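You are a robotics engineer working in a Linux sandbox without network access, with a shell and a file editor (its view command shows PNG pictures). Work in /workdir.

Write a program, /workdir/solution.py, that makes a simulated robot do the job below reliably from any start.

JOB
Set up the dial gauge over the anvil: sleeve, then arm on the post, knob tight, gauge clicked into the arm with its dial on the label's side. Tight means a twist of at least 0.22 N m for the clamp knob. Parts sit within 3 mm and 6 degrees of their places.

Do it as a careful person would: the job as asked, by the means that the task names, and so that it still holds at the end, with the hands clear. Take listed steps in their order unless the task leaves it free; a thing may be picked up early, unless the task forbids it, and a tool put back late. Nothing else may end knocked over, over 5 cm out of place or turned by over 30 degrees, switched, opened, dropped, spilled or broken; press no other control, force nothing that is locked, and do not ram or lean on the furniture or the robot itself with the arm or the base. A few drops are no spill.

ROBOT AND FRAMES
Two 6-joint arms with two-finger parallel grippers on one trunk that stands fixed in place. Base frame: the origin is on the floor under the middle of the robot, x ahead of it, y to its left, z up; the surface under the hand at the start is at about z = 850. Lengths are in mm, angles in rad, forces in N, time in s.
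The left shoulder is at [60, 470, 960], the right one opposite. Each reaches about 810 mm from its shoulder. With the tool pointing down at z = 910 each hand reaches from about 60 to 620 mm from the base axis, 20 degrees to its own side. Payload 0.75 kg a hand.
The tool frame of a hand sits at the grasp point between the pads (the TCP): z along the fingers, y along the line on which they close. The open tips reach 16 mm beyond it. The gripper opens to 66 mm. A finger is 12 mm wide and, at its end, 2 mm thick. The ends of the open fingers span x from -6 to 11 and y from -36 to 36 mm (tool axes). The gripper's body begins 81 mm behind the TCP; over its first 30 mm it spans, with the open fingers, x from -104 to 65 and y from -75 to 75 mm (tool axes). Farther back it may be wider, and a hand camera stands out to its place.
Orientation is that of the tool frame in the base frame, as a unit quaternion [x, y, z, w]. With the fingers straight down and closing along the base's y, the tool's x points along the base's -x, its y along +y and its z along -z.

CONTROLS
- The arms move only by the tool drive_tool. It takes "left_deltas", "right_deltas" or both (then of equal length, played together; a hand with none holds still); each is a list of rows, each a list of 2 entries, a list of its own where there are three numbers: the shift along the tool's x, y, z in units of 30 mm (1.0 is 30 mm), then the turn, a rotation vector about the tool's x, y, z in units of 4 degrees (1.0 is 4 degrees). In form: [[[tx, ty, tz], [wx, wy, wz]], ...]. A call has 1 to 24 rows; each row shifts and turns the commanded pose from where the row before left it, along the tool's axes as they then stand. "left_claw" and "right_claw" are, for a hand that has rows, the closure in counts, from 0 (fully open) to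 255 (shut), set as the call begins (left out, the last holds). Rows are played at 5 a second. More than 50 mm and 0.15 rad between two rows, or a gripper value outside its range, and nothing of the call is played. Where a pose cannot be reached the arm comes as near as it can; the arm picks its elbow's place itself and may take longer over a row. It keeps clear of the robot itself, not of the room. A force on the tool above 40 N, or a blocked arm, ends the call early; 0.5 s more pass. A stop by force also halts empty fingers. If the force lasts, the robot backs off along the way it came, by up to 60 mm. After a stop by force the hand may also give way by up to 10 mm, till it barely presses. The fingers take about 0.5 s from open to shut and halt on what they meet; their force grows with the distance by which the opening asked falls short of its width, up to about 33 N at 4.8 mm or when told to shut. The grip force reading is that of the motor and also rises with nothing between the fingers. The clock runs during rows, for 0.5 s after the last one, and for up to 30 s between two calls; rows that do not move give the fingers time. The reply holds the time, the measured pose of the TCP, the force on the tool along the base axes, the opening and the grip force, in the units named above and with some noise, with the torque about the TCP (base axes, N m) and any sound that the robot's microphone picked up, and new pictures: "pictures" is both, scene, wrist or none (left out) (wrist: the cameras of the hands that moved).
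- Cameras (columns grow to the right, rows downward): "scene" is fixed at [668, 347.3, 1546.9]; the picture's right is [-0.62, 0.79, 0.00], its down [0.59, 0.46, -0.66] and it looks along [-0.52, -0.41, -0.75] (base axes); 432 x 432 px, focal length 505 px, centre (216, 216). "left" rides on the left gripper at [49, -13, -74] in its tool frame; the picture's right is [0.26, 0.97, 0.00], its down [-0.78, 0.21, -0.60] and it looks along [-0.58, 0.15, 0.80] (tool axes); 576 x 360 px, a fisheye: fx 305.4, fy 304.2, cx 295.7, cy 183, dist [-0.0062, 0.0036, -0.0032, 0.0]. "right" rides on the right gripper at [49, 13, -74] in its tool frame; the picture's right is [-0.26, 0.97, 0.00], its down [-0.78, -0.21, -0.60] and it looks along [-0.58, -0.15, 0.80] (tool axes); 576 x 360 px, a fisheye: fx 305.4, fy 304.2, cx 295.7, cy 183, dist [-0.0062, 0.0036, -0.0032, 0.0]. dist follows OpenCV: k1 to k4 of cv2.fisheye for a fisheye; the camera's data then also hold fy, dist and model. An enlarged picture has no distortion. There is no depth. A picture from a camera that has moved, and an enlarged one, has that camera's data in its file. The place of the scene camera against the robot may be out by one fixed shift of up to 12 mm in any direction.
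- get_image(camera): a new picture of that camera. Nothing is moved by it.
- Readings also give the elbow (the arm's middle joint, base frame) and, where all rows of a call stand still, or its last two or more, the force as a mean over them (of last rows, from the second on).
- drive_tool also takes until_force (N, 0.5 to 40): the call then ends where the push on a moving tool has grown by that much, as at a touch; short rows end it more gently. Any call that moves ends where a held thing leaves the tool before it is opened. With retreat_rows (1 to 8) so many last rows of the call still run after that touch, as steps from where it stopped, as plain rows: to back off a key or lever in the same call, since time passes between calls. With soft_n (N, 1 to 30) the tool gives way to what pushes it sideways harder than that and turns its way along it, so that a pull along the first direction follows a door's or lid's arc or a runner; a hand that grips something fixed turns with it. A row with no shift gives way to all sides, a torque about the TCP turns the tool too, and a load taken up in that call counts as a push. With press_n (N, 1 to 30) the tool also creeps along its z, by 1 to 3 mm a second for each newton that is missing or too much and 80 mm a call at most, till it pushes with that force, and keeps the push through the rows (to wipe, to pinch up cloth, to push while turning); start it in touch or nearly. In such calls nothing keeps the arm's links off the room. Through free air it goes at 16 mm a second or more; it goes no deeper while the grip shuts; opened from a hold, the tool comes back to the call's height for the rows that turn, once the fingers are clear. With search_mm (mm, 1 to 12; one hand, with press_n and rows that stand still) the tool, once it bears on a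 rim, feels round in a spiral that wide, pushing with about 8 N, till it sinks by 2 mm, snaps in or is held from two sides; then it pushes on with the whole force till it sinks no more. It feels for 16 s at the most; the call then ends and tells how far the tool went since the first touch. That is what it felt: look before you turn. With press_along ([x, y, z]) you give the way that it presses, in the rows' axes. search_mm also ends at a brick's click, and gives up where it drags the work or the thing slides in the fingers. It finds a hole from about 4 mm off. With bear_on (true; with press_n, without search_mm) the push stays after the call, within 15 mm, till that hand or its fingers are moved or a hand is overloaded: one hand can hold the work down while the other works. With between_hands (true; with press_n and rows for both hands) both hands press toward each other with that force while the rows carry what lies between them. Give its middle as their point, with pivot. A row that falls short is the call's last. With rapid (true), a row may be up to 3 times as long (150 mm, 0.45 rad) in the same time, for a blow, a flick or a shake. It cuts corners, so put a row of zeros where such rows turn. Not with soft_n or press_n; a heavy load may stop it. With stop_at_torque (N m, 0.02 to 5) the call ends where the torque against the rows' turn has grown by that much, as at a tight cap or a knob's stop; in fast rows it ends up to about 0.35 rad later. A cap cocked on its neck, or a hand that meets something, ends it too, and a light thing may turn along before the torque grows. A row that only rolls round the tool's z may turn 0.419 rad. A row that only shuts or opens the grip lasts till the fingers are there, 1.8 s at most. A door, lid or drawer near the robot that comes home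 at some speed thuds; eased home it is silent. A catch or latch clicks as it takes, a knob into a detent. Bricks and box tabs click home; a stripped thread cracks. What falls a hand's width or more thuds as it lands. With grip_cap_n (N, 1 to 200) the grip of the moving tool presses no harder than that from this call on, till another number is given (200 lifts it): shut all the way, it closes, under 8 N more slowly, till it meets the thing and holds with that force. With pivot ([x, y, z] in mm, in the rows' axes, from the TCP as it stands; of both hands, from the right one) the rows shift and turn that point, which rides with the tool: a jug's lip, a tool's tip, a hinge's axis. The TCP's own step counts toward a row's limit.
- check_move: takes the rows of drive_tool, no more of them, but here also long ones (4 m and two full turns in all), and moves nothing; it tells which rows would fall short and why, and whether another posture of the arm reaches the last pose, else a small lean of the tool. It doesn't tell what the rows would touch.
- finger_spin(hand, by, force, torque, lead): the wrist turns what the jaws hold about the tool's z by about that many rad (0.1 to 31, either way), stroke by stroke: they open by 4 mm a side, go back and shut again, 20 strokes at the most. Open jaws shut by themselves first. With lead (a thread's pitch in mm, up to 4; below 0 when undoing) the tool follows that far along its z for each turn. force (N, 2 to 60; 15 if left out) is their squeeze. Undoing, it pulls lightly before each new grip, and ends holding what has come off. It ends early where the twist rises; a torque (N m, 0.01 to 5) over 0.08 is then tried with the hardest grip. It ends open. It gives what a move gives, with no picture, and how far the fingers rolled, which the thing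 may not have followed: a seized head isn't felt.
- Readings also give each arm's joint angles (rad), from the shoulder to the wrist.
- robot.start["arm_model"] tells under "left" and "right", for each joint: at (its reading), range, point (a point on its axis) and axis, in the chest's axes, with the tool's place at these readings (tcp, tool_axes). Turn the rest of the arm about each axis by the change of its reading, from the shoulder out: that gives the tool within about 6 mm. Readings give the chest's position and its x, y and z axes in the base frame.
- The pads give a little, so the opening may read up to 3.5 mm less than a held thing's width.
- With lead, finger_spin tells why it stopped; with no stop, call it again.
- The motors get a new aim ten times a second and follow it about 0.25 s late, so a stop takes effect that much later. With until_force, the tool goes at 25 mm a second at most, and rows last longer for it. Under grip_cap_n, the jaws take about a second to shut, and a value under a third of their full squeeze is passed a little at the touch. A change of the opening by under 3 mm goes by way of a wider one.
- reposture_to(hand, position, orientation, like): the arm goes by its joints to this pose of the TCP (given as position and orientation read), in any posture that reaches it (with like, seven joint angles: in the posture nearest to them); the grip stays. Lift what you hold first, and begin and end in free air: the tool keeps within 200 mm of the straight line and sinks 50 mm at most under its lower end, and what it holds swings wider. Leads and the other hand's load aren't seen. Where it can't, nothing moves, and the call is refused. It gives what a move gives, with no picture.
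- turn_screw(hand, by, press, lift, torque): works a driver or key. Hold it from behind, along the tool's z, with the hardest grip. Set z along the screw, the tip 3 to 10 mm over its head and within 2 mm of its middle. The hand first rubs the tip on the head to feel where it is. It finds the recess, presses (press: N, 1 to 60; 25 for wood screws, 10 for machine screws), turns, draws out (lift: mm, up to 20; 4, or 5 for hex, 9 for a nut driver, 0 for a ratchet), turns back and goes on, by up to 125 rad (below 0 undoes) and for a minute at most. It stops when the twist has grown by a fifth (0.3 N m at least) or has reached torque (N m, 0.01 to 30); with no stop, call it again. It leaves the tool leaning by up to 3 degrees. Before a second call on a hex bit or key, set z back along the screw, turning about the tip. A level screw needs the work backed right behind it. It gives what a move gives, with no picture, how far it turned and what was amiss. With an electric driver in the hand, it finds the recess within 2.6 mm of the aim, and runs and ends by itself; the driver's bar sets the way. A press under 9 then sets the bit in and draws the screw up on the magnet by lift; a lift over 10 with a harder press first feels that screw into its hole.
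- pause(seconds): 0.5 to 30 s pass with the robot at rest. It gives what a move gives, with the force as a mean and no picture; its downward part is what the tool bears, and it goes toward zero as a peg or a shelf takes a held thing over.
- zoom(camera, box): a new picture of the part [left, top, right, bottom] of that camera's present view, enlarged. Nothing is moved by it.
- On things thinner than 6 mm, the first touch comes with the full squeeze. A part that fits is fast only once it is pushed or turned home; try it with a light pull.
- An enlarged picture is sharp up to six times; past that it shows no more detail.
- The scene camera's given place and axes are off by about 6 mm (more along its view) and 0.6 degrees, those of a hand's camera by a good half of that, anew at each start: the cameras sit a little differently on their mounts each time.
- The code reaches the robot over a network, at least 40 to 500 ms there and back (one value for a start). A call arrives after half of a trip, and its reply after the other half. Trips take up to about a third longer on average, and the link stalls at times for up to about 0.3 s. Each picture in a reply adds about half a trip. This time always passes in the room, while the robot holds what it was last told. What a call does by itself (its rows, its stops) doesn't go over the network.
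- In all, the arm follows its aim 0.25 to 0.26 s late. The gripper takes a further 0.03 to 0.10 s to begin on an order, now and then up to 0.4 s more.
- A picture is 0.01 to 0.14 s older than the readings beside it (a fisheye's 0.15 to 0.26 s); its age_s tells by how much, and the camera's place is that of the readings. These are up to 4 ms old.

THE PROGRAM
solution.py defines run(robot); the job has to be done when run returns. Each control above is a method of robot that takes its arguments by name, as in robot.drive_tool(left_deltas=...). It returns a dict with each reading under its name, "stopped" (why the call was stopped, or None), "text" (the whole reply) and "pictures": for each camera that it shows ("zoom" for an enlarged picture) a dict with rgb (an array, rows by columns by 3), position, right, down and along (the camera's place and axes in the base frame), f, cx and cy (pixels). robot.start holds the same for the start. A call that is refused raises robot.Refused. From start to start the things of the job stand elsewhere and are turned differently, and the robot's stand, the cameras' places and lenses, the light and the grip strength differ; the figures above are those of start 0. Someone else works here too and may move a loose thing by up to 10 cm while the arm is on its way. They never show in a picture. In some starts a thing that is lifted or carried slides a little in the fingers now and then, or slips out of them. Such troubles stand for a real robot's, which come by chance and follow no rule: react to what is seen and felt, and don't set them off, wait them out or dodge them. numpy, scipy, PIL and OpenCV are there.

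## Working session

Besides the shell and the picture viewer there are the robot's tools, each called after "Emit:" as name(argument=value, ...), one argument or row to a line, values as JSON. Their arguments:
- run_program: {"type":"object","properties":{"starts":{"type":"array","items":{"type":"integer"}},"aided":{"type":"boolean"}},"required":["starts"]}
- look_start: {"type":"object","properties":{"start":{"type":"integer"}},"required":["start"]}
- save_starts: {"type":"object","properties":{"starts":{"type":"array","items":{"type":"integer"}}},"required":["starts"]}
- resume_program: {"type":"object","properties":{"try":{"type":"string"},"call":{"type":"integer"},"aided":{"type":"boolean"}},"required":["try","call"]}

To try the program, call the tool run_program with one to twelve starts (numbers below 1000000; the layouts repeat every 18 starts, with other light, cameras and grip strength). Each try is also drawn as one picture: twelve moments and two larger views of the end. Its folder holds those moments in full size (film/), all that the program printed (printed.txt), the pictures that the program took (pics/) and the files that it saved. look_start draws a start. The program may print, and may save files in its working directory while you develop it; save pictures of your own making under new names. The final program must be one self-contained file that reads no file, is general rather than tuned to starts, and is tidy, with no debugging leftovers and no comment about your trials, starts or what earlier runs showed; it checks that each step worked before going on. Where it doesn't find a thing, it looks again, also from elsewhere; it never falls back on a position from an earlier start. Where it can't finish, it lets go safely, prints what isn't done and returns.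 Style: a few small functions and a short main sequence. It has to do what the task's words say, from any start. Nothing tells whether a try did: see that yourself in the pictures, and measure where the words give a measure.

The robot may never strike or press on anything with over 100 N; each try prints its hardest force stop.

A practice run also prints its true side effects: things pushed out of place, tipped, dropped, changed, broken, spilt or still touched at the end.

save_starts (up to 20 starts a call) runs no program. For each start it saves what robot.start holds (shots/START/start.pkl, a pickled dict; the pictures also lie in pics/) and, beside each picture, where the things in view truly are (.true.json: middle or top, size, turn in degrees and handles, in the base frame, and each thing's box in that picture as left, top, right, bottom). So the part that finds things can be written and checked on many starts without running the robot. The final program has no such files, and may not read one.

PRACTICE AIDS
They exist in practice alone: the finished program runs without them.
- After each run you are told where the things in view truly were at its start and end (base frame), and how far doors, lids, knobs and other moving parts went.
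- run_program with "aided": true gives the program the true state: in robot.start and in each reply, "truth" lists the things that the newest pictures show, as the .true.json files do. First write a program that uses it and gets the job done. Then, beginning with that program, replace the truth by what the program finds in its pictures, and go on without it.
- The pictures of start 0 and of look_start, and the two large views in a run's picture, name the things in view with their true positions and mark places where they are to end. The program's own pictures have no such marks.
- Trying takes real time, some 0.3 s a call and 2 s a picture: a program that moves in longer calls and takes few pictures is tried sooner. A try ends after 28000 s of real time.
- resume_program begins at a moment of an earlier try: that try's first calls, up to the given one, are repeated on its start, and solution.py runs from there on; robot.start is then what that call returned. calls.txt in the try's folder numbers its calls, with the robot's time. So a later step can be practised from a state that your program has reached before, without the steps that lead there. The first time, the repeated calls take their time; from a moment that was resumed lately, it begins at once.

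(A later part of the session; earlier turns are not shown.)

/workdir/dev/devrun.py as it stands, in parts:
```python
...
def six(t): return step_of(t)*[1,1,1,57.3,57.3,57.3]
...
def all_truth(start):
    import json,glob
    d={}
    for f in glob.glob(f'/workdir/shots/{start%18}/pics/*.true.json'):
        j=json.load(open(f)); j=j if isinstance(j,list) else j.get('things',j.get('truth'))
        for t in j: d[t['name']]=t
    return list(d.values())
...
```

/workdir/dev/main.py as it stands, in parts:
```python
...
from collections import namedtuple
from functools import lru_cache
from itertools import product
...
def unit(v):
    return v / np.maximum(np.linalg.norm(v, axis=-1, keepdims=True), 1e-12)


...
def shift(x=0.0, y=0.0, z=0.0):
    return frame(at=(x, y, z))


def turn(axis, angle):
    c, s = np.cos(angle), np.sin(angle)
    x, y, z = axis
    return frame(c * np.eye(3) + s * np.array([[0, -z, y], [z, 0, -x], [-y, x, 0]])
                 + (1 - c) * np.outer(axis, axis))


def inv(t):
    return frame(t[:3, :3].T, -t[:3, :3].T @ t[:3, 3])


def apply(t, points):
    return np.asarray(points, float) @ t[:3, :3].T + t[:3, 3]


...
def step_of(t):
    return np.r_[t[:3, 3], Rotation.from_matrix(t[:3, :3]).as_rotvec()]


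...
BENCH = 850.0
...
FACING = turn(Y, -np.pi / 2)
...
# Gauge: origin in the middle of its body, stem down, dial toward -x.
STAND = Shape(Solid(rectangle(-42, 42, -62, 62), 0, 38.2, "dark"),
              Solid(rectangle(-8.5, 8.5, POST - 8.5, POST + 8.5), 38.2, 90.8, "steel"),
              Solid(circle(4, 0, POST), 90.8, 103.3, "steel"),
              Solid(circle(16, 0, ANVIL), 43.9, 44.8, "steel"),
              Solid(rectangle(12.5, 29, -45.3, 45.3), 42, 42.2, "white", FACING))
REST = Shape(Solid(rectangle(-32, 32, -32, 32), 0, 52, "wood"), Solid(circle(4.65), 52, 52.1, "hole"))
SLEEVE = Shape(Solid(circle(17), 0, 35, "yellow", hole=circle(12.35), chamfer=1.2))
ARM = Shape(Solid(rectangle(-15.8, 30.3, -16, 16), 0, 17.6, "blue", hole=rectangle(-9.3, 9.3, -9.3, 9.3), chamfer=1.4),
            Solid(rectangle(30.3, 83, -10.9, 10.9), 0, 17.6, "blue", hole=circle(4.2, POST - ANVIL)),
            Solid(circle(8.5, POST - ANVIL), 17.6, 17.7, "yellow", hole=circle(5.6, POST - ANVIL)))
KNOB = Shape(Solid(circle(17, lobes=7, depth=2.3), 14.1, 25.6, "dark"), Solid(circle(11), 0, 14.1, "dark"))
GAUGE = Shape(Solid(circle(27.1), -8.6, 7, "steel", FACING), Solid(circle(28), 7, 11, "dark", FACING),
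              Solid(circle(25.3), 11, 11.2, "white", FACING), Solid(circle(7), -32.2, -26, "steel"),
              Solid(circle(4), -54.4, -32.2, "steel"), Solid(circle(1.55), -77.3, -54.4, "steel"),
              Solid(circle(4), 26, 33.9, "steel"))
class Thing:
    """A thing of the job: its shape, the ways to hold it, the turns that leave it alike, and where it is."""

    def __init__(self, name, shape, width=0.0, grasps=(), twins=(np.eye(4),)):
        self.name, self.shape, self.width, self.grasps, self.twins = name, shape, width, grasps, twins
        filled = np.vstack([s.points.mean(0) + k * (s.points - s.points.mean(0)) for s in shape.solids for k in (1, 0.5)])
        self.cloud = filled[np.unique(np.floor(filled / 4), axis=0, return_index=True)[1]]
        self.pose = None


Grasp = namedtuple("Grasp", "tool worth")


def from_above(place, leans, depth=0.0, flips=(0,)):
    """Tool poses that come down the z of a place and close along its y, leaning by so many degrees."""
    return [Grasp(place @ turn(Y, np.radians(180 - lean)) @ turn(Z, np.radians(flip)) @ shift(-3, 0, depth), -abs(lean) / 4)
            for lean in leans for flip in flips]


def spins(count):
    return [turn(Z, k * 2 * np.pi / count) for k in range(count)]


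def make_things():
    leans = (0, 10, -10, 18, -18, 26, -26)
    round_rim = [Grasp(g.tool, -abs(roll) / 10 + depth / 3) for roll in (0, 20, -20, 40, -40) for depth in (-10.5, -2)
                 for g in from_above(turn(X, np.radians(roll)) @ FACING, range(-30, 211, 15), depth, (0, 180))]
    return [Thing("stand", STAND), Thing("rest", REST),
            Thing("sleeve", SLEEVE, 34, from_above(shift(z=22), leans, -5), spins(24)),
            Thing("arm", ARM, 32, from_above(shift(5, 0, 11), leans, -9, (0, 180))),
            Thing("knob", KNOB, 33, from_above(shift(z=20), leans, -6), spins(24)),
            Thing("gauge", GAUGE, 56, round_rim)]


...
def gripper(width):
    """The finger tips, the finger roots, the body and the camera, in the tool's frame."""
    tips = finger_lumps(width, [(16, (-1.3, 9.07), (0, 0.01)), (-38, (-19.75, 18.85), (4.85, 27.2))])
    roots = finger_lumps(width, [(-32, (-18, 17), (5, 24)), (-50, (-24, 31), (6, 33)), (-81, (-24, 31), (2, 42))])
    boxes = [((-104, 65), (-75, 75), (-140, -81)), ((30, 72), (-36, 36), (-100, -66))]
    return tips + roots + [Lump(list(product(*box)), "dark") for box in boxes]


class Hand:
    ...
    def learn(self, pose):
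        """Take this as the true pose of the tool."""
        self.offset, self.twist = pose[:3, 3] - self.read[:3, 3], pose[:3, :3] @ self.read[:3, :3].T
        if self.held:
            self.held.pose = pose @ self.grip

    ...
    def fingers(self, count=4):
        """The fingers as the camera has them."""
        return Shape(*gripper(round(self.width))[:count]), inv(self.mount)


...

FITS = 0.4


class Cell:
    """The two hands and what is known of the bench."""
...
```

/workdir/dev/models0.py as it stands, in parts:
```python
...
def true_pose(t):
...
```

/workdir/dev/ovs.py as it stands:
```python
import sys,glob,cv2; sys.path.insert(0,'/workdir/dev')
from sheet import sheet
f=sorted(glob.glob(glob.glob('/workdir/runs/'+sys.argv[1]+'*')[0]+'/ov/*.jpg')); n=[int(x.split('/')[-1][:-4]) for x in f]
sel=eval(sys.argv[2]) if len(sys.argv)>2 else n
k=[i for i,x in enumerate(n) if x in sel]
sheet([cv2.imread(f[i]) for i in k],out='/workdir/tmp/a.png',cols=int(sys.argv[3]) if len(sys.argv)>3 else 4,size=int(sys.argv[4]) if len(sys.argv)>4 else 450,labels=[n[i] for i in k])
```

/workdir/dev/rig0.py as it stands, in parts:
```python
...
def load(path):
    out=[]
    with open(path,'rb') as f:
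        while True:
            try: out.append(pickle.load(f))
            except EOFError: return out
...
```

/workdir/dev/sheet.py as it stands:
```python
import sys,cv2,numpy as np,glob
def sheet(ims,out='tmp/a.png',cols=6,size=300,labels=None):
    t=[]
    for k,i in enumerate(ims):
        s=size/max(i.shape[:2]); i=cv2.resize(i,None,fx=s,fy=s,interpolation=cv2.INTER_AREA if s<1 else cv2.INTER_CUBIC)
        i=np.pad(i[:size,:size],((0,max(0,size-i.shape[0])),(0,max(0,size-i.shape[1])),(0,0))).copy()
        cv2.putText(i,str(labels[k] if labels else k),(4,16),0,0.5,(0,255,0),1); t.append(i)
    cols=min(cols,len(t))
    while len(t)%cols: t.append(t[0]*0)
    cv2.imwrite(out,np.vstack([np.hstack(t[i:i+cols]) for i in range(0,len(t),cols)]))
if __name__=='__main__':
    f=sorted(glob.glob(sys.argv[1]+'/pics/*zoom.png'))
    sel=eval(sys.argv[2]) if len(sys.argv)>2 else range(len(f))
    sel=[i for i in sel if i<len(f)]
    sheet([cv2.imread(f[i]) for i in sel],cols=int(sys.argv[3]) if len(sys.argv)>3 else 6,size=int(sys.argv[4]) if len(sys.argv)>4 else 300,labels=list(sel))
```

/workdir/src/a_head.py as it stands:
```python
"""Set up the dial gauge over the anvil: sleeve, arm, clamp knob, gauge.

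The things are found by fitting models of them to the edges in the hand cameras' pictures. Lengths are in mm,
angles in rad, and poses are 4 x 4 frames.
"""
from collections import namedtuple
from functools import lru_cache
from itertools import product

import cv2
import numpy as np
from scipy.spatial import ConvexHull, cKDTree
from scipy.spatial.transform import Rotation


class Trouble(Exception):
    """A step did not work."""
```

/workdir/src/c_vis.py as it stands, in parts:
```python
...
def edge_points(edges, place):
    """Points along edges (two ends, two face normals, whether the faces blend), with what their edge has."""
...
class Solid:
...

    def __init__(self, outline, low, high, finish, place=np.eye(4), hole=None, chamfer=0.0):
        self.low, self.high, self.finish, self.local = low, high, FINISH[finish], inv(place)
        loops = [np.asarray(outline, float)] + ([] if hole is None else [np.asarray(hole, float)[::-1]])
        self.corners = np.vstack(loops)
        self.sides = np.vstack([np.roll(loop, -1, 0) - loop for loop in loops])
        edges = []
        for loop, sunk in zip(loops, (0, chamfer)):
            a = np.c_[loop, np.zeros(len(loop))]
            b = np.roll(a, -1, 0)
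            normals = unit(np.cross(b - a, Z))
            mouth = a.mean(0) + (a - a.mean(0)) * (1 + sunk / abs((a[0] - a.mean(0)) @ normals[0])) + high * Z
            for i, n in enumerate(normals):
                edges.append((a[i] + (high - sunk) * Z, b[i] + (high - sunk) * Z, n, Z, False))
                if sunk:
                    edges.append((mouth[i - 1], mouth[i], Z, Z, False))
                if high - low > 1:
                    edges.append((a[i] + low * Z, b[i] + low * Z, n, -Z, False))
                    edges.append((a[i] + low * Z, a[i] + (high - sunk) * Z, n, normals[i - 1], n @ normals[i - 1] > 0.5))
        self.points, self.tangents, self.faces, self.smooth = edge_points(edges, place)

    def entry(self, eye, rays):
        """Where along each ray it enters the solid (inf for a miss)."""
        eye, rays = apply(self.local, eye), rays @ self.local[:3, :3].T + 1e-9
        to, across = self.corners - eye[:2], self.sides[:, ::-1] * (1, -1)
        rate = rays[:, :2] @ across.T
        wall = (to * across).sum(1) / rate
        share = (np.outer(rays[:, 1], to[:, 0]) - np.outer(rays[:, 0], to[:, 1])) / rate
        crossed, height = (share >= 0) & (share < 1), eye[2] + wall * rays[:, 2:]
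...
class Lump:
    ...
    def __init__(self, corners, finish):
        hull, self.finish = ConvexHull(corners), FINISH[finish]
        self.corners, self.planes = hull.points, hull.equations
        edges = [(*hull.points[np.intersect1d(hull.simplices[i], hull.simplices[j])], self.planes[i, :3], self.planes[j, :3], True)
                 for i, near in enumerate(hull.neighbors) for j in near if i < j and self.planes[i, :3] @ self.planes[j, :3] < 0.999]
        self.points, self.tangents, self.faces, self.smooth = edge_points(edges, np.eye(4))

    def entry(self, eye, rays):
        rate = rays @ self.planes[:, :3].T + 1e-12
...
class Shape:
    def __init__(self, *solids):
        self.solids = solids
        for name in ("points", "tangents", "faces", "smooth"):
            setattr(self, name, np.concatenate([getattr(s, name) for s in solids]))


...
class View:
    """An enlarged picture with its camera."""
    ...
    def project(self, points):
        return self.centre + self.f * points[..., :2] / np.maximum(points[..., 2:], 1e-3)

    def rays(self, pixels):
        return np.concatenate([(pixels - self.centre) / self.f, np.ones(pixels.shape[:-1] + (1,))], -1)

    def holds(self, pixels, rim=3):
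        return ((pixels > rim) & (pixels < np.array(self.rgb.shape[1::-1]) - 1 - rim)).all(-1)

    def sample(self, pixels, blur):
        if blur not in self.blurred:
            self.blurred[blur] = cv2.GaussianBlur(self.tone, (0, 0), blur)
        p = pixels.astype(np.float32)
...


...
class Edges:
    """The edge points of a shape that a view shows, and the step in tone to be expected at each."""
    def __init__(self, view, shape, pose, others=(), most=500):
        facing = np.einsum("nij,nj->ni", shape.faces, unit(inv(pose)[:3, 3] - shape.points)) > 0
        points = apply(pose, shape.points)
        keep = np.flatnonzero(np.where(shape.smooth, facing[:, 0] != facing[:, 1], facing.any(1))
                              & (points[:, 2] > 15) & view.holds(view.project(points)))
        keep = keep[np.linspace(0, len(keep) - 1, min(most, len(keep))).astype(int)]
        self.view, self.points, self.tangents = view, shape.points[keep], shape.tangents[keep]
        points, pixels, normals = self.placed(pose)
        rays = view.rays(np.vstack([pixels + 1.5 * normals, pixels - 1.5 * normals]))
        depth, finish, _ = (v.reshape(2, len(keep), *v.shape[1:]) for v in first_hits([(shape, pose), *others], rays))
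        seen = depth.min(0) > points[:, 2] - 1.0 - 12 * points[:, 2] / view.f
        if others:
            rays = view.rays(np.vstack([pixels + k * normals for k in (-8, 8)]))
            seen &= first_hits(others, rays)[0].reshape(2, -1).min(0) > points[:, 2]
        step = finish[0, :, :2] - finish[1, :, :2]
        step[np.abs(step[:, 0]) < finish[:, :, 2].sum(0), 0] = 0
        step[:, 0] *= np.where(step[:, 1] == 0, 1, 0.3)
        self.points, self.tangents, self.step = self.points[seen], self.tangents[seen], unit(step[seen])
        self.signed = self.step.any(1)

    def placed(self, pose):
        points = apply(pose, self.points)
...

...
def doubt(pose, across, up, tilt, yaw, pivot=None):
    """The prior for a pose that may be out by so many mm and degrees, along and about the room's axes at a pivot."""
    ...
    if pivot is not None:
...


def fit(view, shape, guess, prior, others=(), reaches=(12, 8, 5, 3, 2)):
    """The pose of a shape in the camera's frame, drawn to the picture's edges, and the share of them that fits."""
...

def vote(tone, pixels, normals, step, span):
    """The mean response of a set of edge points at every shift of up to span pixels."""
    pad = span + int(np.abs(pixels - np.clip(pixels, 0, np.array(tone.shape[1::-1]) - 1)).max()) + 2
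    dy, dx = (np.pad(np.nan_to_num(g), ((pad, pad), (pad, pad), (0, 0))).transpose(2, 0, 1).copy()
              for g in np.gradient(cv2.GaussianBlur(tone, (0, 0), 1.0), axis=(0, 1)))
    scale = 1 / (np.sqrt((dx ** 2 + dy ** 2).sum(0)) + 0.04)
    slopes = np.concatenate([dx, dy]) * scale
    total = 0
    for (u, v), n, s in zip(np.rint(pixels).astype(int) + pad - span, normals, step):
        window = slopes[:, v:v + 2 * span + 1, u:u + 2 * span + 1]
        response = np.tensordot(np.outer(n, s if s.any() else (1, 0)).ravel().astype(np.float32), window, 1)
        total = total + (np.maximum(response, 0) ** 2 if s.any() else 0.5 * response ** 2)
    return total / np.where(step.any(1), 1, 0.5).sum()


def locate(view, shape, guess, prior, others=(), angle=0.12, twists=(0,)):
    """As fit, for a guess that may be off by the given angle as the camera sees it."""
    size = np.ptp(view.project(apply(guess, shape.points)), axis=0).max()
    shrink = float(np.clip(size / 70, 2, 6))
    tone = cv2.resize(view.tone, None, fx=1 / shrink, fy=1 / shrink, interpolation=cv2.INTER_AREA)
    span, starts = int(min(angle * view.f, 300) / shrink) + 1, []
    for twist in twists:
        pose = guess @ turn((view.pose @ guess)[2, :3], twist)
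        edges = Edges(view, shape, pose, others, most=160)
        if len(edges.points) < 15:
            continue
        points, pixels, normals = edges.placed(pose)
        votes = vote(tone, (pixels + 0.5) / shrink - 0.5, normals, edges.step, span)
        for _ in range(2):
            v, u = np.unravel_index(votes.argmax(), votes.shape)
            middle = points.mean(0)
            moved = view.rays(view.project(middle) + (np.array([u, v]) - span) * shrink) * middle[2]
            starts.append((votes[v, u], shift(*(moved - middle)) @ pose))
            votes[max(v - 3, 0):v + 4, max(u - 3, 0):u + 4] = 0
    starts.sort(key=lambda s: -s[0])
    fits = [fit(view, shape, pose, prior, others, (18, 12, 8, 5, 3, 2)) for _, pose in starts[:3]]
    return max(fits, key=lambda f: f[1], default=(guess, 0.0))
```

```bash
cd /workdir; python3 dev/ovs.py 013 '[58,60,65,70,86,92]' 3 620; python3 - <<'E'
import sys; sys.path.insert(0,'/workdir/dev')
from rig0 import *
L=load('runs/013_start5/log.pkl')
for i in range(61,70):
    n,k,r=L[i]
    if n=='drive_tool': print(i,len(k['left_deltas']),k.get('left_claw'),*[r['left_'+x] for x in ('position','contact_force','wrist_torque','width')],r['text'].split('\n')[-1][:100])
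E
```

```text
61 2 None [401.5, 33.9, 964.3] [1.8, -3.8, 1.7] [0.13, 0.01, 0.09] 31.2 chest axes: [[1.0, 0.0, 0.0], [0.0, 1.0, 0.0], [0.0, 0.0, 1.0]]
62 6 None [401.6, 34.7, 965.1] [8.7, -10.4, 0.2] [0.02, -0.05, -0.11] 31.2 chest axes: [[1.0, 0.0, 0.0], [0.0, 1.0, 0.0], [0.0, 0.0, 1.0]]
63 6 None [403.9, 34.6, 966.5] [12.1, -14.4, 3.0] [0.13, 0.04, -0.1] 31.2 chest axes: [[1.0, 0.0, 0.0], [0.0, 1.0, 0.0], [0.0, 0.0, 1.0]]
64 6 None [402.6, 35.8, 964.9] [11.6, -15.0, 2.2] [0.14, -0.01, 0.03] 31.2 chest axes: [[1.0, 0.0, 0.0], [0.0, 1.0, 0.0], [0.0, 0.0, 1.0]]
66 4 None [402.5, 35.8, 961.1] [9.1, -10.3, 5.4] [0.19, 0.21, 0.03] 31.2 chest axes: [[1.0, 0.0, 0.0001], [0.0, 1.0, -0.0001], [-0.0001, 0.0001, 1.0]]
67 3 None [403.3, 37.2, 959.1] [6.5, -6.0, 11.0] [0.35, 0.25, -0.03] 31.2 chest axes: [[1.0, 0.0, 0.0002], [0.0, 1.0, -0.0001], [-0.0002, 0.0001, 1.0]]
68 4 62 [402.2, 34.4, 956.2] [2.9, -3.4, 3.0] [0.11, -0.02, -0.05] 50.2 chest axes: [[1.0, 0.0, 0.0], [0.0, 1.0, 0.0], [0.0, 0.0, 1.0]]
69 8 None [401.3, 33.7, 1001.0] [-10.4, 11.1, -4.4] [-0.06, -0.03, 0.06] 50.2 chest axes: [[1.0, 0.0, 0.0], [0.0, 1.0, 0.0], [0.0, 0.0, 1.0]]
```

View /workdir/tmp/a.png

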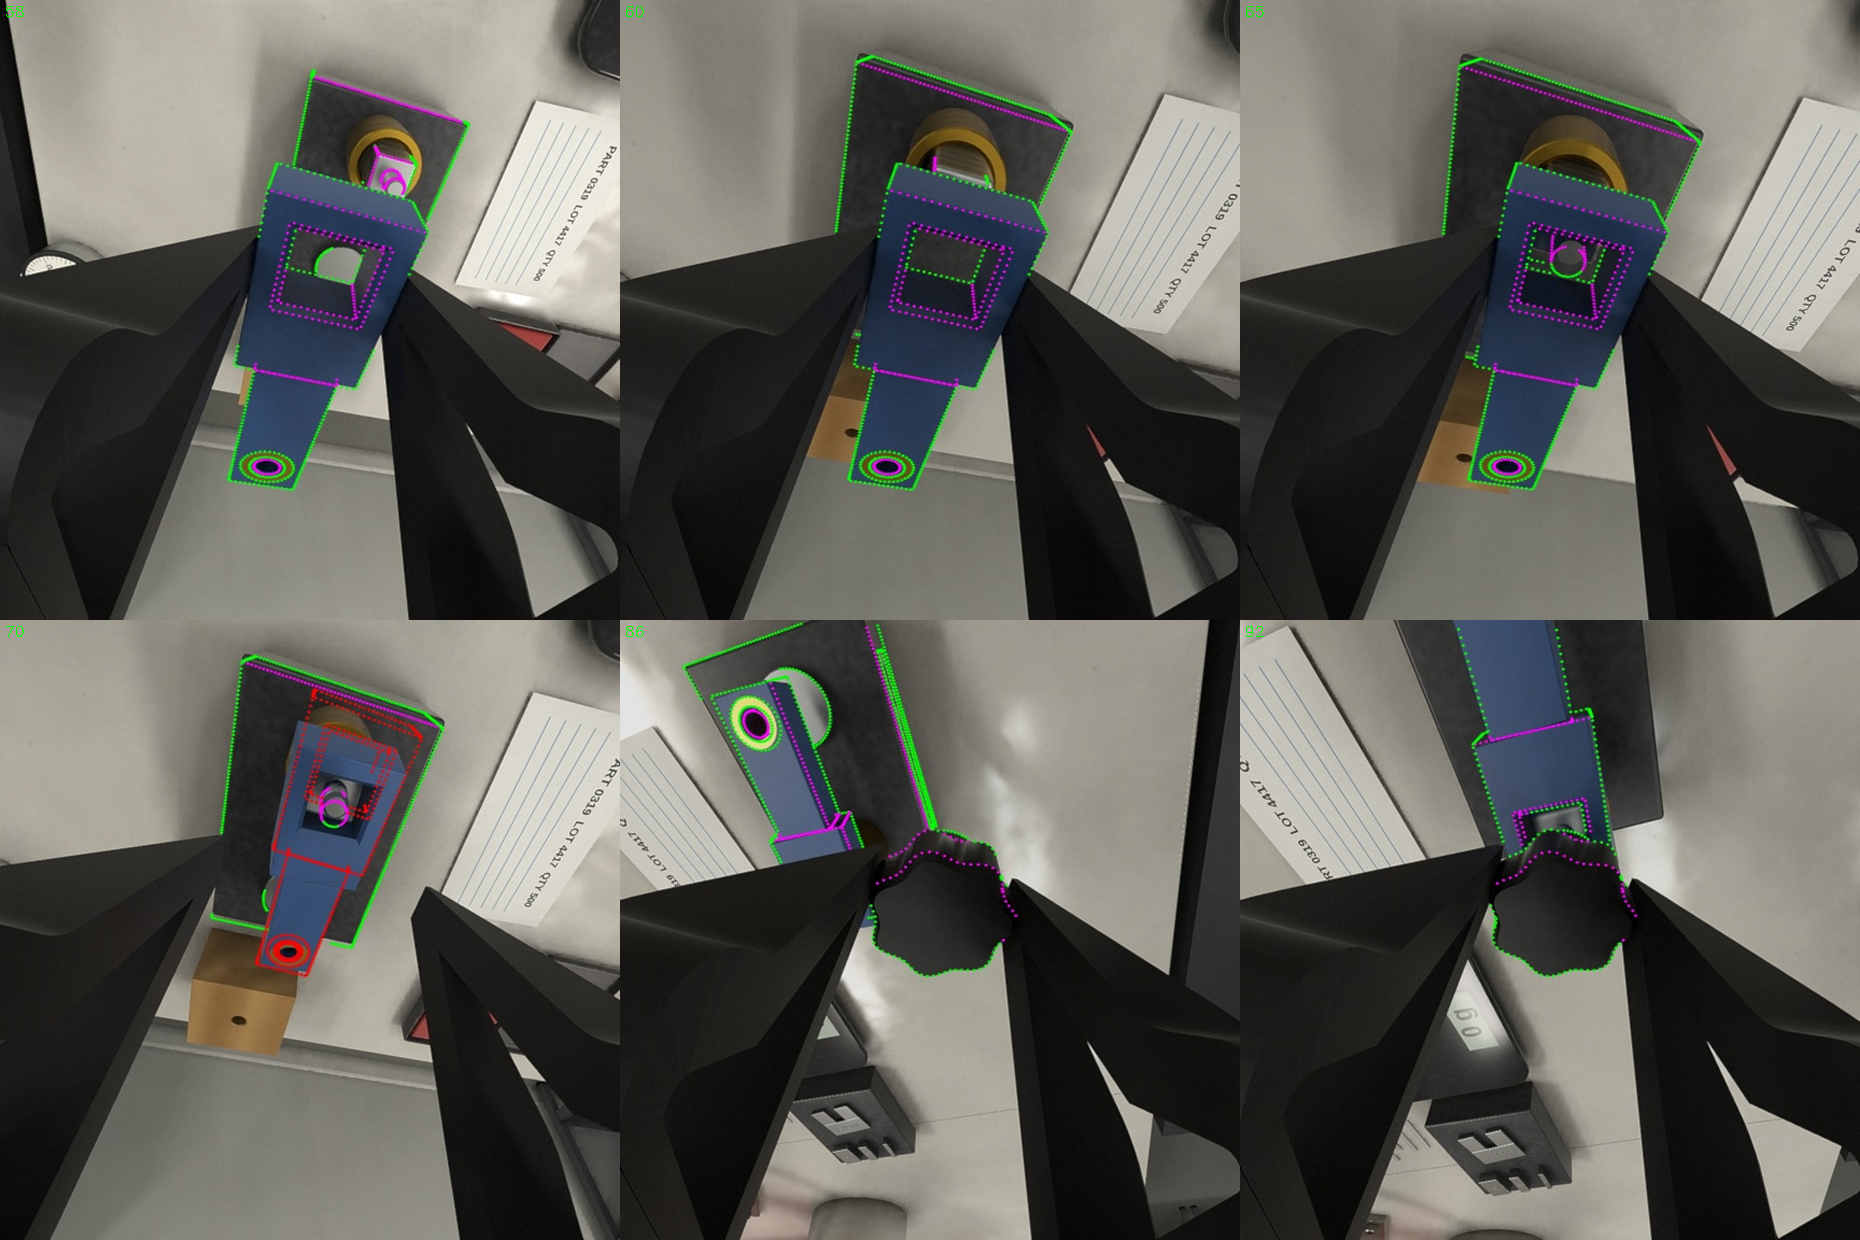

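```bash
cd /workdir; python3 - <<'E'
import sys; sys.path.insert(0,'/workdir/dev')
from rig0 import *; from sheet import *
def im(run,i): return load(f'runs/{run}/log.pkl')[i][2]['pictures']['zoom']['rgb'][...,::-1]
g=lambda a:(255*(a/255.)**.6).astype('u1')
a=im('013_start5',60); b=im('013_start5',70); c=im('011_start15',46); d=im('011_start15',76); e=im('013_start5',86); f=im('011_start15',28)
sheet([g(a[20:260,200:440]),g(b[10:350,150:490]),g(c[200:420,200:420]),g(d[20:280,190:450]),g(e[0:260,40:300]),g(f[0:200,330:530])],cols=3,size=600)
E
```

```text
(no output)
```

View /workdir/tmp/a.png

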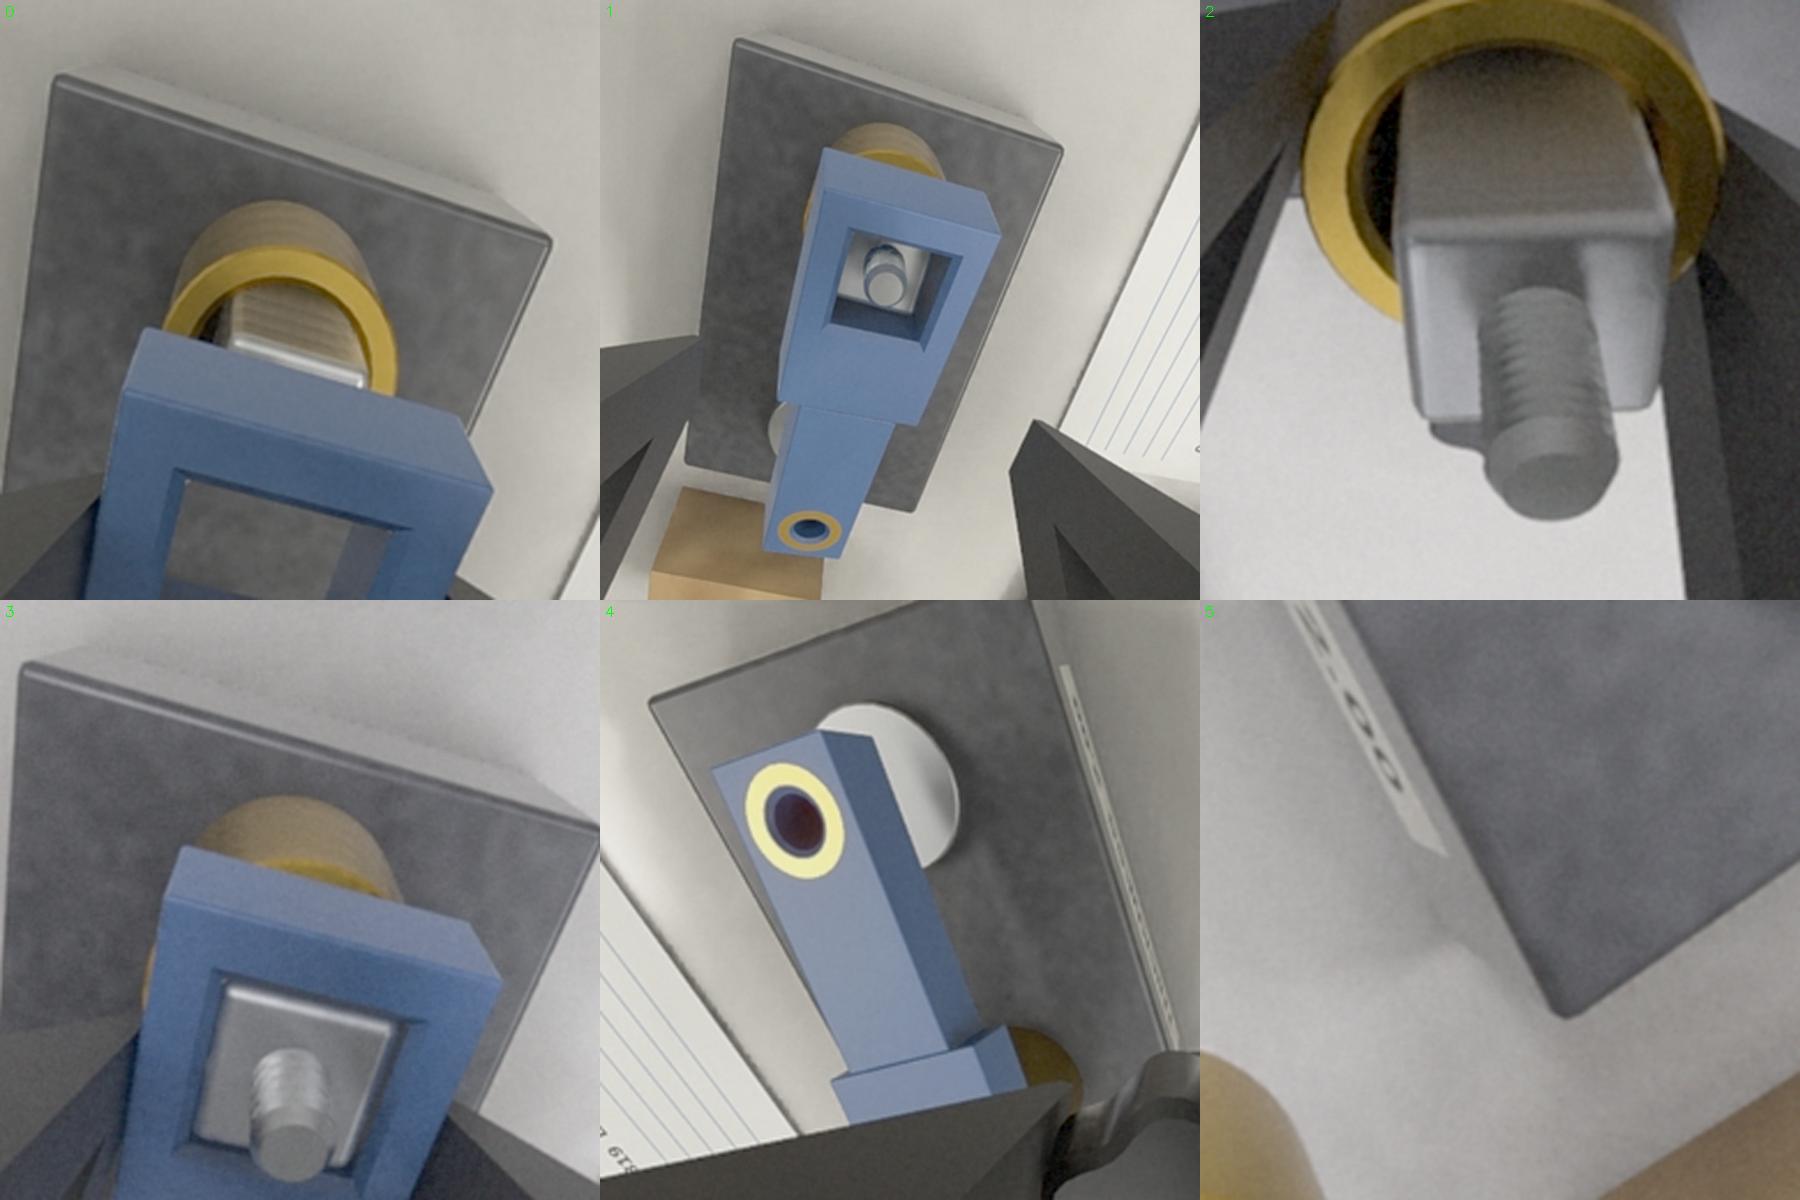

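```bash
cd /workdir
python3 - <<'E'
s=open('/workdir/src/c_vis.py').read()
s=s.replace('''hole=None, chamfer=0.0):''','''hole=None, chamfer=0.0, glossy=False):''')
s=s.replace('''        self.points, self.tangents, self.faces, self.smooth = edge_points(edges, place)
''','''        self.points, self.tangents, self.faces, self.smooth = edge_points(edges, place)
        self.glossy = np.full(len(self.points), glossy)

    def moved(self, pose):
        solid = copy(self)
        solid.local, solid.points = self.local @ inv(pose), apply(pose, self.points)
        solid.tangents, solid.faces = self.tangents @ pose[:3, :3].T, self.faces @ pose[:3, :3].T
        return solid
''')
s=s.replace('''edge_points(edges, np.eye(4))
''','''edge_points(edges, np.eye(4))
        self.glossy = np.full(len(self.points), False)
''')
s=s.replace('("points", "tangents", "faces", "smooth")','("points", "tangents", "faces", "smooth", "glossy")')
s=s.replace('''        facing = np.einsum("nij,nj->ni", shape.faces, unit(inv(pose)[:3, 3] - shape.points)) > 0
''','''        # A glossy face that is seen at a flat angle mirrors the bench and shows no edge of its own.
        facing = np.einsum("nij,nj->ni", shape.faces, unit(inv(pose)[:3, 3] - shape.points)) > 0.4 * shape.glossy[:, None]
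''')
open('/workdir/src/c_vis.py','w').write(s)
s=open('/workdir/src/a_head.py').read().replace("from functools","from copy import copy\nfrom functools")
open('/workdir/src/a_head.py','w').write(s)
s=open('/workdir/src/d_things.py').read()
s=s.replace('0, 38.2, "dark")','0, 38.2, "dark", glossy=True)').replace('"white", FACING))\nREST','"white", FACING, glossy=True))\nREST')
s=s.replace('''width=0.0, grasps=(), twins=(np.eye(4),)):
        self.name, self.shape, self.width, self.grasps, self.twins = name, shape, width, grasps, twins
''','''lies, width=0.0, grasps=(), twins=(np.eye(4),)):
        self.name, self.shape, self.lies, self.width, self.grasps, self.twins = name, shape, lies, width, grasps, twins
''')
s=s.replace('''Grasp = namedtuple("Grasp", "tool worth")
''','''Grasp = namedtuple("Grasp", "tool worth")
# A way to lie on the bench: the pose, the height of the outline seen from above, and the turn after which it repeats.
Lie = namedtuple("Lie", "pose outline period")
''')
a=s.index('    return [Thing("stand"')
s=s[:a]+'''    upright = np.eye(4)
    return [Thing("stand", STAND, [Lie(upright, 39, 360)]), Thing("rest", REST, [Lie(upright, 52, 90)]),
            Thing("sleeve", SLEEVE, [Lie(upright, 35, 15)], 34, from_above(shift(z=22), leans, -5), spins(24)),
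            Thing("arm", ARM, [Lie(upright, 18, 360)], 32, from_above(shift(5, 0, 11), leans, -9, (0, 180))),
            Thing("knob", KNOB, [Lie(upright, 24, 52)], 33, from_above(shift(z=20), leans, -6), spins(24)),
            Thing("gauge", GAUGE, [Lie(shift(z=10) @ inv(FACING), 19, 360), Lie(shift(z=11) @ FACING, 17, 360)], 56, round_rim)]
'''
open('/workdir/src/d_things.py','w').write(s)
E
cat > src/f2_find.py <<'E'


def plan_view(view, height):
    """The bench as seen from far above, made from a view for what lies at the given height."""
    far, size = 4000.0, (GRID.shape[1], GRID.shape[0])
    pixels = view.project(apply(inv(view.pose), GRID + height * Z)).astype(np.float32)
    plan = View({"rgb": np.zeros((*size[::-1], 3)), "position": GRID[0, 0] + (height + far) * Z,
                 "right": Y, "down": X, "along": -Z, "f": far / CELL, "cx": 0.5, "cy": 0.5})
    plan.tone = np.where(view.holds(pixels)[..., None], view.sample(pixels, 1.5), np.nan)
    return plan


def likely_poses(view, shape, lie):
    """The few poses at which the outline of a thing, lying one way, best matches a view."""
    plan, found = plan_view(view, lie.outline), []
    span = np.array(GRID.shape[1::-1]) // 2
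    middle = apply(lie.pose, shape.points).mean(0) * (1, 1, 0)
    for yaw in np.radians(np.arange(0, lie.period, 12)):
        pose = shift(*GRID[span[1], span[0]]) @ turn(Z, yaw) @ shift(*-middle) @ lie.pose
        edges = Edges(plan, shape, inv(plan.pose) @ pose, most=150)
        _, pixels, normals = edges.placed(inv(plan.pose) @ pose)
        votes = vote(plan.tone, pixels, normals, edges.step, span)
        for _ in range(2):
            v, u = np.unravel_index(votes.argmax(), votes.shape)
            found.append((votes[v, u], shift((v - span[1]) * CELL, (u - span[0]) * CELL) @ pose))
            votes[max(v - 8, 0):v + 9, max(u - 8, 0):u + 9] = 0
    kept = []
    for _, pose in sorted(found, key=lambda f: -f[0]):
        if len(kept) < 5 and all(np.linalg.norm(step_of(inv(pose) @ other) * (1, 1, 1, 30, 30, 30)) > 25 for other in kept):
            kept.append(pose)
    return kept


def search(view, shape, poses, hiders, tilt):
    """Of the fits from some poses: the best one's share of all the thing's edges, its share of those in view, its pose."""
    best = (0.0, 0.0, None)
    for pose in poses:
        found, score = locate(view, shape, inv(view.pose) @ pose, doubt(pose, 10, 2 * tilt, tilt, 10), hiders, 0.04)
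        shown = (len(Edges(view, shape, found, hiders).points) / max(len(Edges(view, shape, found).points), 1)
                 * view.holds(view.project(apply(found, shape.points))).mean())
        best = max(best, (score * shown, score, view.pose @ found), key=lambda b: b[0])
    return best
E
python3 - <<'E'
s=open('/workdir/src/c_vis.py').read()
a=s.index('def vote'); b=s.index('def locate')
s=s[:a]+'''def vote(tone, pixels, normals, step, span):
    """The mean response of a set of edge points at every shift of up to span (columns, rows) pixels."""
    pad = max(span) + int(np.abs(pixels - np.clip(pixels, 0, np.array(tone.shape[1::-1]) - 1)).max()) + 2
    slopes = np.nan_to_num(np.concatenate(np.gradient(cv2.GaussianBlur(tone, (0, 0), 1.0), axis=(1, 0)), 2))
    slopes /= np.linalg.norm(slopes, axis=2, keepdims=True) + 0.04
    slopes = np.pad(slopes, ((pad, pad), (pad, pad), (0, 0)))
    total = 0
    for (u, v), n, s in zip(np.rint(pixels).astype(int) + pad - span, normals, step):
        window = slopes[v:v + 2 * span[1] + 1, u:u + 2 * span[0] + 1]
        response = cv2.transform(window, np.outer(n, s if s.any() else (1, 0)).reshape(1, 4))
        total = total + (np.maximum(response, 0) ** 2 if s.any() else 0.5 * response ** 2)
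    return total / np.where(step.any(1), 1, 0.5).sum()


'''+s[b:]
a=s.index('def locate')
s=s[:a]+'''def locate(view, shape, guess, prior, others, angle):
    """As fit, for a guess that may be off by the given angle as the camera sees it."""
    edges = Edges(view, shape, guess, others, most=160)
    if len(edges.points) < 15:
        return guess, 0.0
    points, pixels, normals = edges.placed(guess)
    shrink = float(np.clip(np.ptp(pixels, axis=0).max() / 70, 2, 6))
    tone = cv2.resize(view.tone, None, fx=1 / shrink, fy=1 / shrink, interpolation=cv2.INTER_AREA)
    span, middle, fits = int(angle * view.f / shrink) + 1, points.mean(0), []
    votes = vote(tone, (pixels + 0.5) / shrink - 0.5, normals, edges.step, (span, span))
    for _ in range(2):
        v, u = np.unravel_index(votes.argmax(), votes.shape)
        moved = view.rays(view.project(middle) + (np.array([u, v]) - span) * shrink) * middle[2]
        fits.append(fit(view, shape, shift(*(moved - middle)) @ guess, prior, others, (18, 12, 8, 5, 3, 2)))
        votes[max(v - 3, 0):v + 4, max(u - 3, 0):u + 4] = 0
    return max(fits, key=lambda f: f[1])
'''
open('/workdir/src/c_vis.py','w').write(s)
s=open('/workdir/src/f_look.py').read()
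s=s.replace('FITS = 0.4\n','FITS = 0.4\nCELL = 2.5\nGRID = np.stack(np.meshgrid(np.arange(160, 640, CELL), np.arange(-400, 440, CELL), [BENCH], indexing="ij"), -1)[:, :, 0]\n')
open('/workdir/src/f_look.py','w').write(s)
E
mv src/f2_find.py src/f_m_find.py; cat > build.sh <<'E'
cd /workdir; cat $(ls src/*.py | LC_ALL=C sort) > dev/main.py
E
sh build.sh
cat > dev/det1.py <<'E'
import sys,time; sys.path.insert(0,'/workdir/dev')
from devrun import *
from rig0 import load
key={'gauge stand':'stand','gauge rest':'rest','height sleeve':'sleeve','gauge arm':'arm','clamp knob':'knob','dial gauge':'gauge'}
for s in eval(sys.argv[1]):
    L=load(f'runs/007_start{s}/log.pkl')
    class R: start=L[0][2]
    cell=Cell(R); T={key[t['name']]:models0.true_pose(t) for t in all_truth(s) if t['name'] in key}; t0=time.time()
    for n,k,r in L:
        if n!='zoom' or k['camera']=='scene': continue
        h=cell.hands[k['camera']=='right']; v=View(r['pictures']['zoom']); h.read=v.pose@inv(h.given_mount); h.width=66
        g=inv(h.given_mount); p,sc=locate(v,Shape(*gripper(66)[:2]),g,doubt(h.pose,3,3,.3,.3),[(Shape(*gripper(66)[2:4]),g)],.1); h.mount=inv(p)
        h.learn(h.read); v.pose=h.pose@h.mount; o=[]; tilt=5
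        for t in cell.things:
            a,b,P=search(v,t.shape,[p for l in t.lies for p in likely_poses(v,t.shape,l)],[h.fingers()],tilt)
            d=np.linalg.norm((P-T[t.name])[:3,3]) if P is not None else 999; ang=np.linalg.norm(six(inv(P)@T[t.name])[3:]) if t.name in('stand','arm','gauge') and P is not None else 0
            o.append(f"{t.name} {a:.2f}/{b:.2f} "+(f"{d:.0f}mm {ang:.0f}d" if d<45 else 'x').ljust(9))
            if t.name=='stand' and a>.35 and d<45 and ang<15: h.learn(T['stand']@inv(P)@h.pose); v.pose=h.pose@h.mount; tilt=2
        print(s,k['camera'][0],f'{sc:.2f}',' | '.join(o))
    print(round(time.time()-t0),'s')
E
python3 dev/det1.py '[0,3,14,16]' > tmp/o1 & python3 dev/det1.py '[2,6,8,17]' > tmp/o2; wait; cat tmp/o1 tmp/o2
```

```text
0 r 0.94 stand 0.16/0.26 45mm 110d | rest 0.79/0.79 15mm 0d   | sleeve 0.23/0.23 x         | arm 0.60/0.61 8mm 5d    | knob 0.36/0.36 x         | gauge 0.27/0.37 30mm 179d
0 l 0.90 stand 0.25/0.25 x         | rest 0.20/0.36 x         | sleeve 0.89/0.89 11mm 0d   | arm 0.63/0.66 14mm 4d   | knob 0.84/0.84 6mm 0d    | gauge 0.32/0.32 x        
0 r 0.96 stand 0.40/0.40 x         | rest 0.89/0.89 4mm 0d    | sleeve 0.17/0.17 x         | arm 0.14/0.14 x         | knob 0.30/0.30 x         | gauge 0.15/0.22 x        
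0 l 0.59 stand 0.23/0.25 x         | rest 0.14/0.14 x         | sleeve 0.78/0.78 7mm 0d    | arm 0.22/0.22 x         | knob 0.89/0.89 7mm 0d    | gauge 0.33/0.33 x        
26 s
3 l 0.86 stand 0.23/0.23 x         | rest 0.34/0.34 x         | sleeve 0.80/0.80 18mm 0d   | arm 0.24/0.80 22mm 4d   | knob 0.36/0.41 x         | gauge 0.36/0.47 x        
3 r 0.92 stand 0.48/0.86 21mm 4d   | rest 0.86/0.86 1mm 0d    | sleeve 0.20/0.21 x         | arm 0.39/0.74 3mm 0d    | knob 0.87/0.87 2mm 0d    | gauge 0.72/0.72 1mm 2d   
3 l 0.90 stand 0.28/0.28 x         | rest 0.14/0.19 x         | sleeve 0.24/0.24 x         | arm 0.11/0.14 x         | knob 0.28/0.34 x         | gauge 0.36/0.36 x        
3 r 0.86 stand 0.29/0.29 x         | rest 0.84/0.84 15mm 0d   | sleeve 0.26/0.26 x         | arm 0.14/0.14 x         | knob 0.43/0.43 x         | gauge 0.61/0.61 14mm 174d
25 s
14 l 0.84 stand 0.20/0.20 x         | rest 0.14/0.21 x         | sleeve 0.19/0.30 x         | arm 0.44/0.80 13mm 4d   | knob 0.82/0.82 13mm 0d   | gauge 0.39/0.39 x        
14 r 0.84 stand 0.43/0.46 x         | rest 0.68/0.68 4mm 0d    | sleeve 0.75/0.75 6mm 0d    | arm 0.50/0.67 4mm 2d    | knob 0.43/0.43 x         | gauge 0.63/0.63 44mm 179d
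14 l 0.87 stand 0.25/0.25 x         | rest 0.26/0.29 x         | sleeve 0.11/0.11 x         | arm 0.10/0.10 x         | knob 0.99/0.99 10mm 0d   | gauge 0.34/0.34 x        
14 r 0.92 stand 0.42/0.42 x         | rest 0.89/0.89 2mm 0d    | sleeve 0.08/0.08 x         | arm 0.14/0.14 x         | knob 0.37/0.37 x         | gauge 0.59/0.59 43mm 175d
27 s
16 l 0.94 stand 0.21/0.21 x         | rest 0.14/0.14 x         | sleeve 0.23/0.23 x         | arm 0.77/0.77 14mm 3d   | knob 0.27/0.27 x         | gauge 0.41/0.41 x        
16 r 0.92 stand 0.80/0.83 9mm 2d    | rest 0.33/0.33 x         | sleeve 0.78/0.78 5mm 0d    | arm 0.11/0.11 x         | knob 0.76/0.76 3mm 0d    | gauge 0.28/0.28 x        
16 l 0.84 stand 0.23/0.32 x         | rest 0.10/0.10 x         | sleeve 0.20/0.20 x         | arm 0.78/0.78 11mm 2d   | knob 0.38/0.45 x         | gauge 0.28/0.29 x        
16 r 0.82 stand 0.67/0.69 4mm 2d    | rest 0.59/0.59 2mm 0d    | sleeve 0.49/0.74 4mm 0d    | arm 0.13/0.13 x         | knob 0.36/0.36 x         | gauge 0.16/0.45 x        
26 s
2 l 0.92 stand 0.22/0.22 x         | rest 0.17/0.22 x         | sleeve 0.78/0.78 4mm 0d    | arm 0.53/0.76 5mm 4d    | knob 0.29/0.29 x         | gauge 0.37/0.46 x        
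2 r 0.92 stand 0.82/0.82 16mm 4d   | rest 0.46/0.60 4mm 0d    | sleeve 0.19/0.19 x         | arm 0.46/0.69 2mm 1d    | knob 0.82/0.82 1mm 0d    | gauge 0.66/0.66 2mm 3d   
2 l 0.85 stand 0.20/0.31 x         | rest 0.20/0.29 x         | sleeve 0.49/0.70 7mm 0d    | arm 0.29/0.31 x         | knob 0.44/0.44 x         | gauge 0.36/0.36 x        
2 r 0.81 stand 0.67/0.69 8mm 4d    | rest 0.64/0.64 1mm 0d    | sleeve 0.25/0.25 x         | arm 0.14/0.14 x         | knob 0.00/0.00 x         | gauge 0.56/0.56 1mm 38d  
26 s
6 r 0.93 stand 0.39/0.42 x         | rest 0.61/0.75 7mm 0d    | sleeve 0.58/0.87 10mm 0d   | arm 0.09/0.20 x         | knob 0.69/0.77 9mm 0d    | gauge 0.26/0.26 x        
6 l 0.90 stand 0.88/0.88 7mm 1d    | rest 0.28/0.28 x         | sleeve 0.55/0.86 1mm 0d    | arm 0.53/0.74 2mm 1d    | knob 0.35/0.35 x         | gauge 0.35/0.37 x        
6 r 0.90 stand 0.19/0.33 x         | rest 0.53/0.69 7mm 0d    | sleeve 0.19/0.19 x         | arm 0.09/0.12 x         | knob 0.38/0.38 x         | gauge 0.27/0.36 x        
6 l 0.78 stand 0.78/0.81 5mm 1d    | rest 0.25/0.30 x         | sleeve 0.16/0.16 x         | arm 0.69/0.69 1mm 0d    | knob 0.20/0.23 x         | gauge 0.29/0.35 x        
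25 s
8 l 0.91 stand 0.31/0.36 x         | rest 0.18/0.35 x         | sleeve 0.38/0.83 11mm 0d   | arm 0.74/0.74 13mm 4d   | knob 0.32/0.38 x         | gauge 0.37/0.48 x        
8 r 0.93 stand 0.81/0.85 12mm 6d   | rest 0.90/0.90 1mm 0d    | sleeve 0.23/0.23 x         | arm 0.16/0.16 x         | knob 0.77/0.77 3mm 0d    | gauge 0.37/0.37 x        
8 l 0.70 stand 0.30/0.30 x         | rest 0.19/0.21 x         | sleeve 0.26/0.26 x         | arm 0.75/0.75 13mm 3d   | knob 0.45/0.45 x         | gauge 0.37/0.39 x        
8 r 0.77 stand 0.48/0.93 6mm 6d    | rest 0.82/0.82 1mm 0d    | sleeve 0.21/0.21 x         | arm 0.14/0.15 x         | knob 0.89/0.89 2mm 0d    | gauge 0.54/0.54 2mm 1d   
27 s
17 l 0.91 stand 0.19/0.26 x         | rest 0.21/0.21 x         | sleeve 0.90/0.90 25mm 0d   | arm 0.67/0.67 15mm 3d   | knob 0.43/0.43 x         | gauge 0.35/0.35 x        
17 r 0.91 stand 0.83/0.83 10mm 2d   | rest 0.57/0.66 5mm 0d    | sleeve 0.00/0.00 x         | arm 0.14/0.27 x         | knob 0.37/0.37 x         | gauge 0.66/0.66 2mm 110d 
17 l 0.87 stand 0.06/0.20 x         | rest 0.16/0.21 x         | sleeve 0.84/0.84 18mm 0d   | arm 0.68/0.68 12mm 2d   | knob 0.45/0.45 x         | gauge 0.27/0.27 x        
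17 r 0.75 stand 0.56/0.79 9mm 2d    | rest 0.61/0.63 3mm 0d    | sleeve 0.29/0.29 x         | arm 0.15/0.15 x         | knob 0.20/0.25 x         | gauge 0.24/0.26 x        
26 s
```

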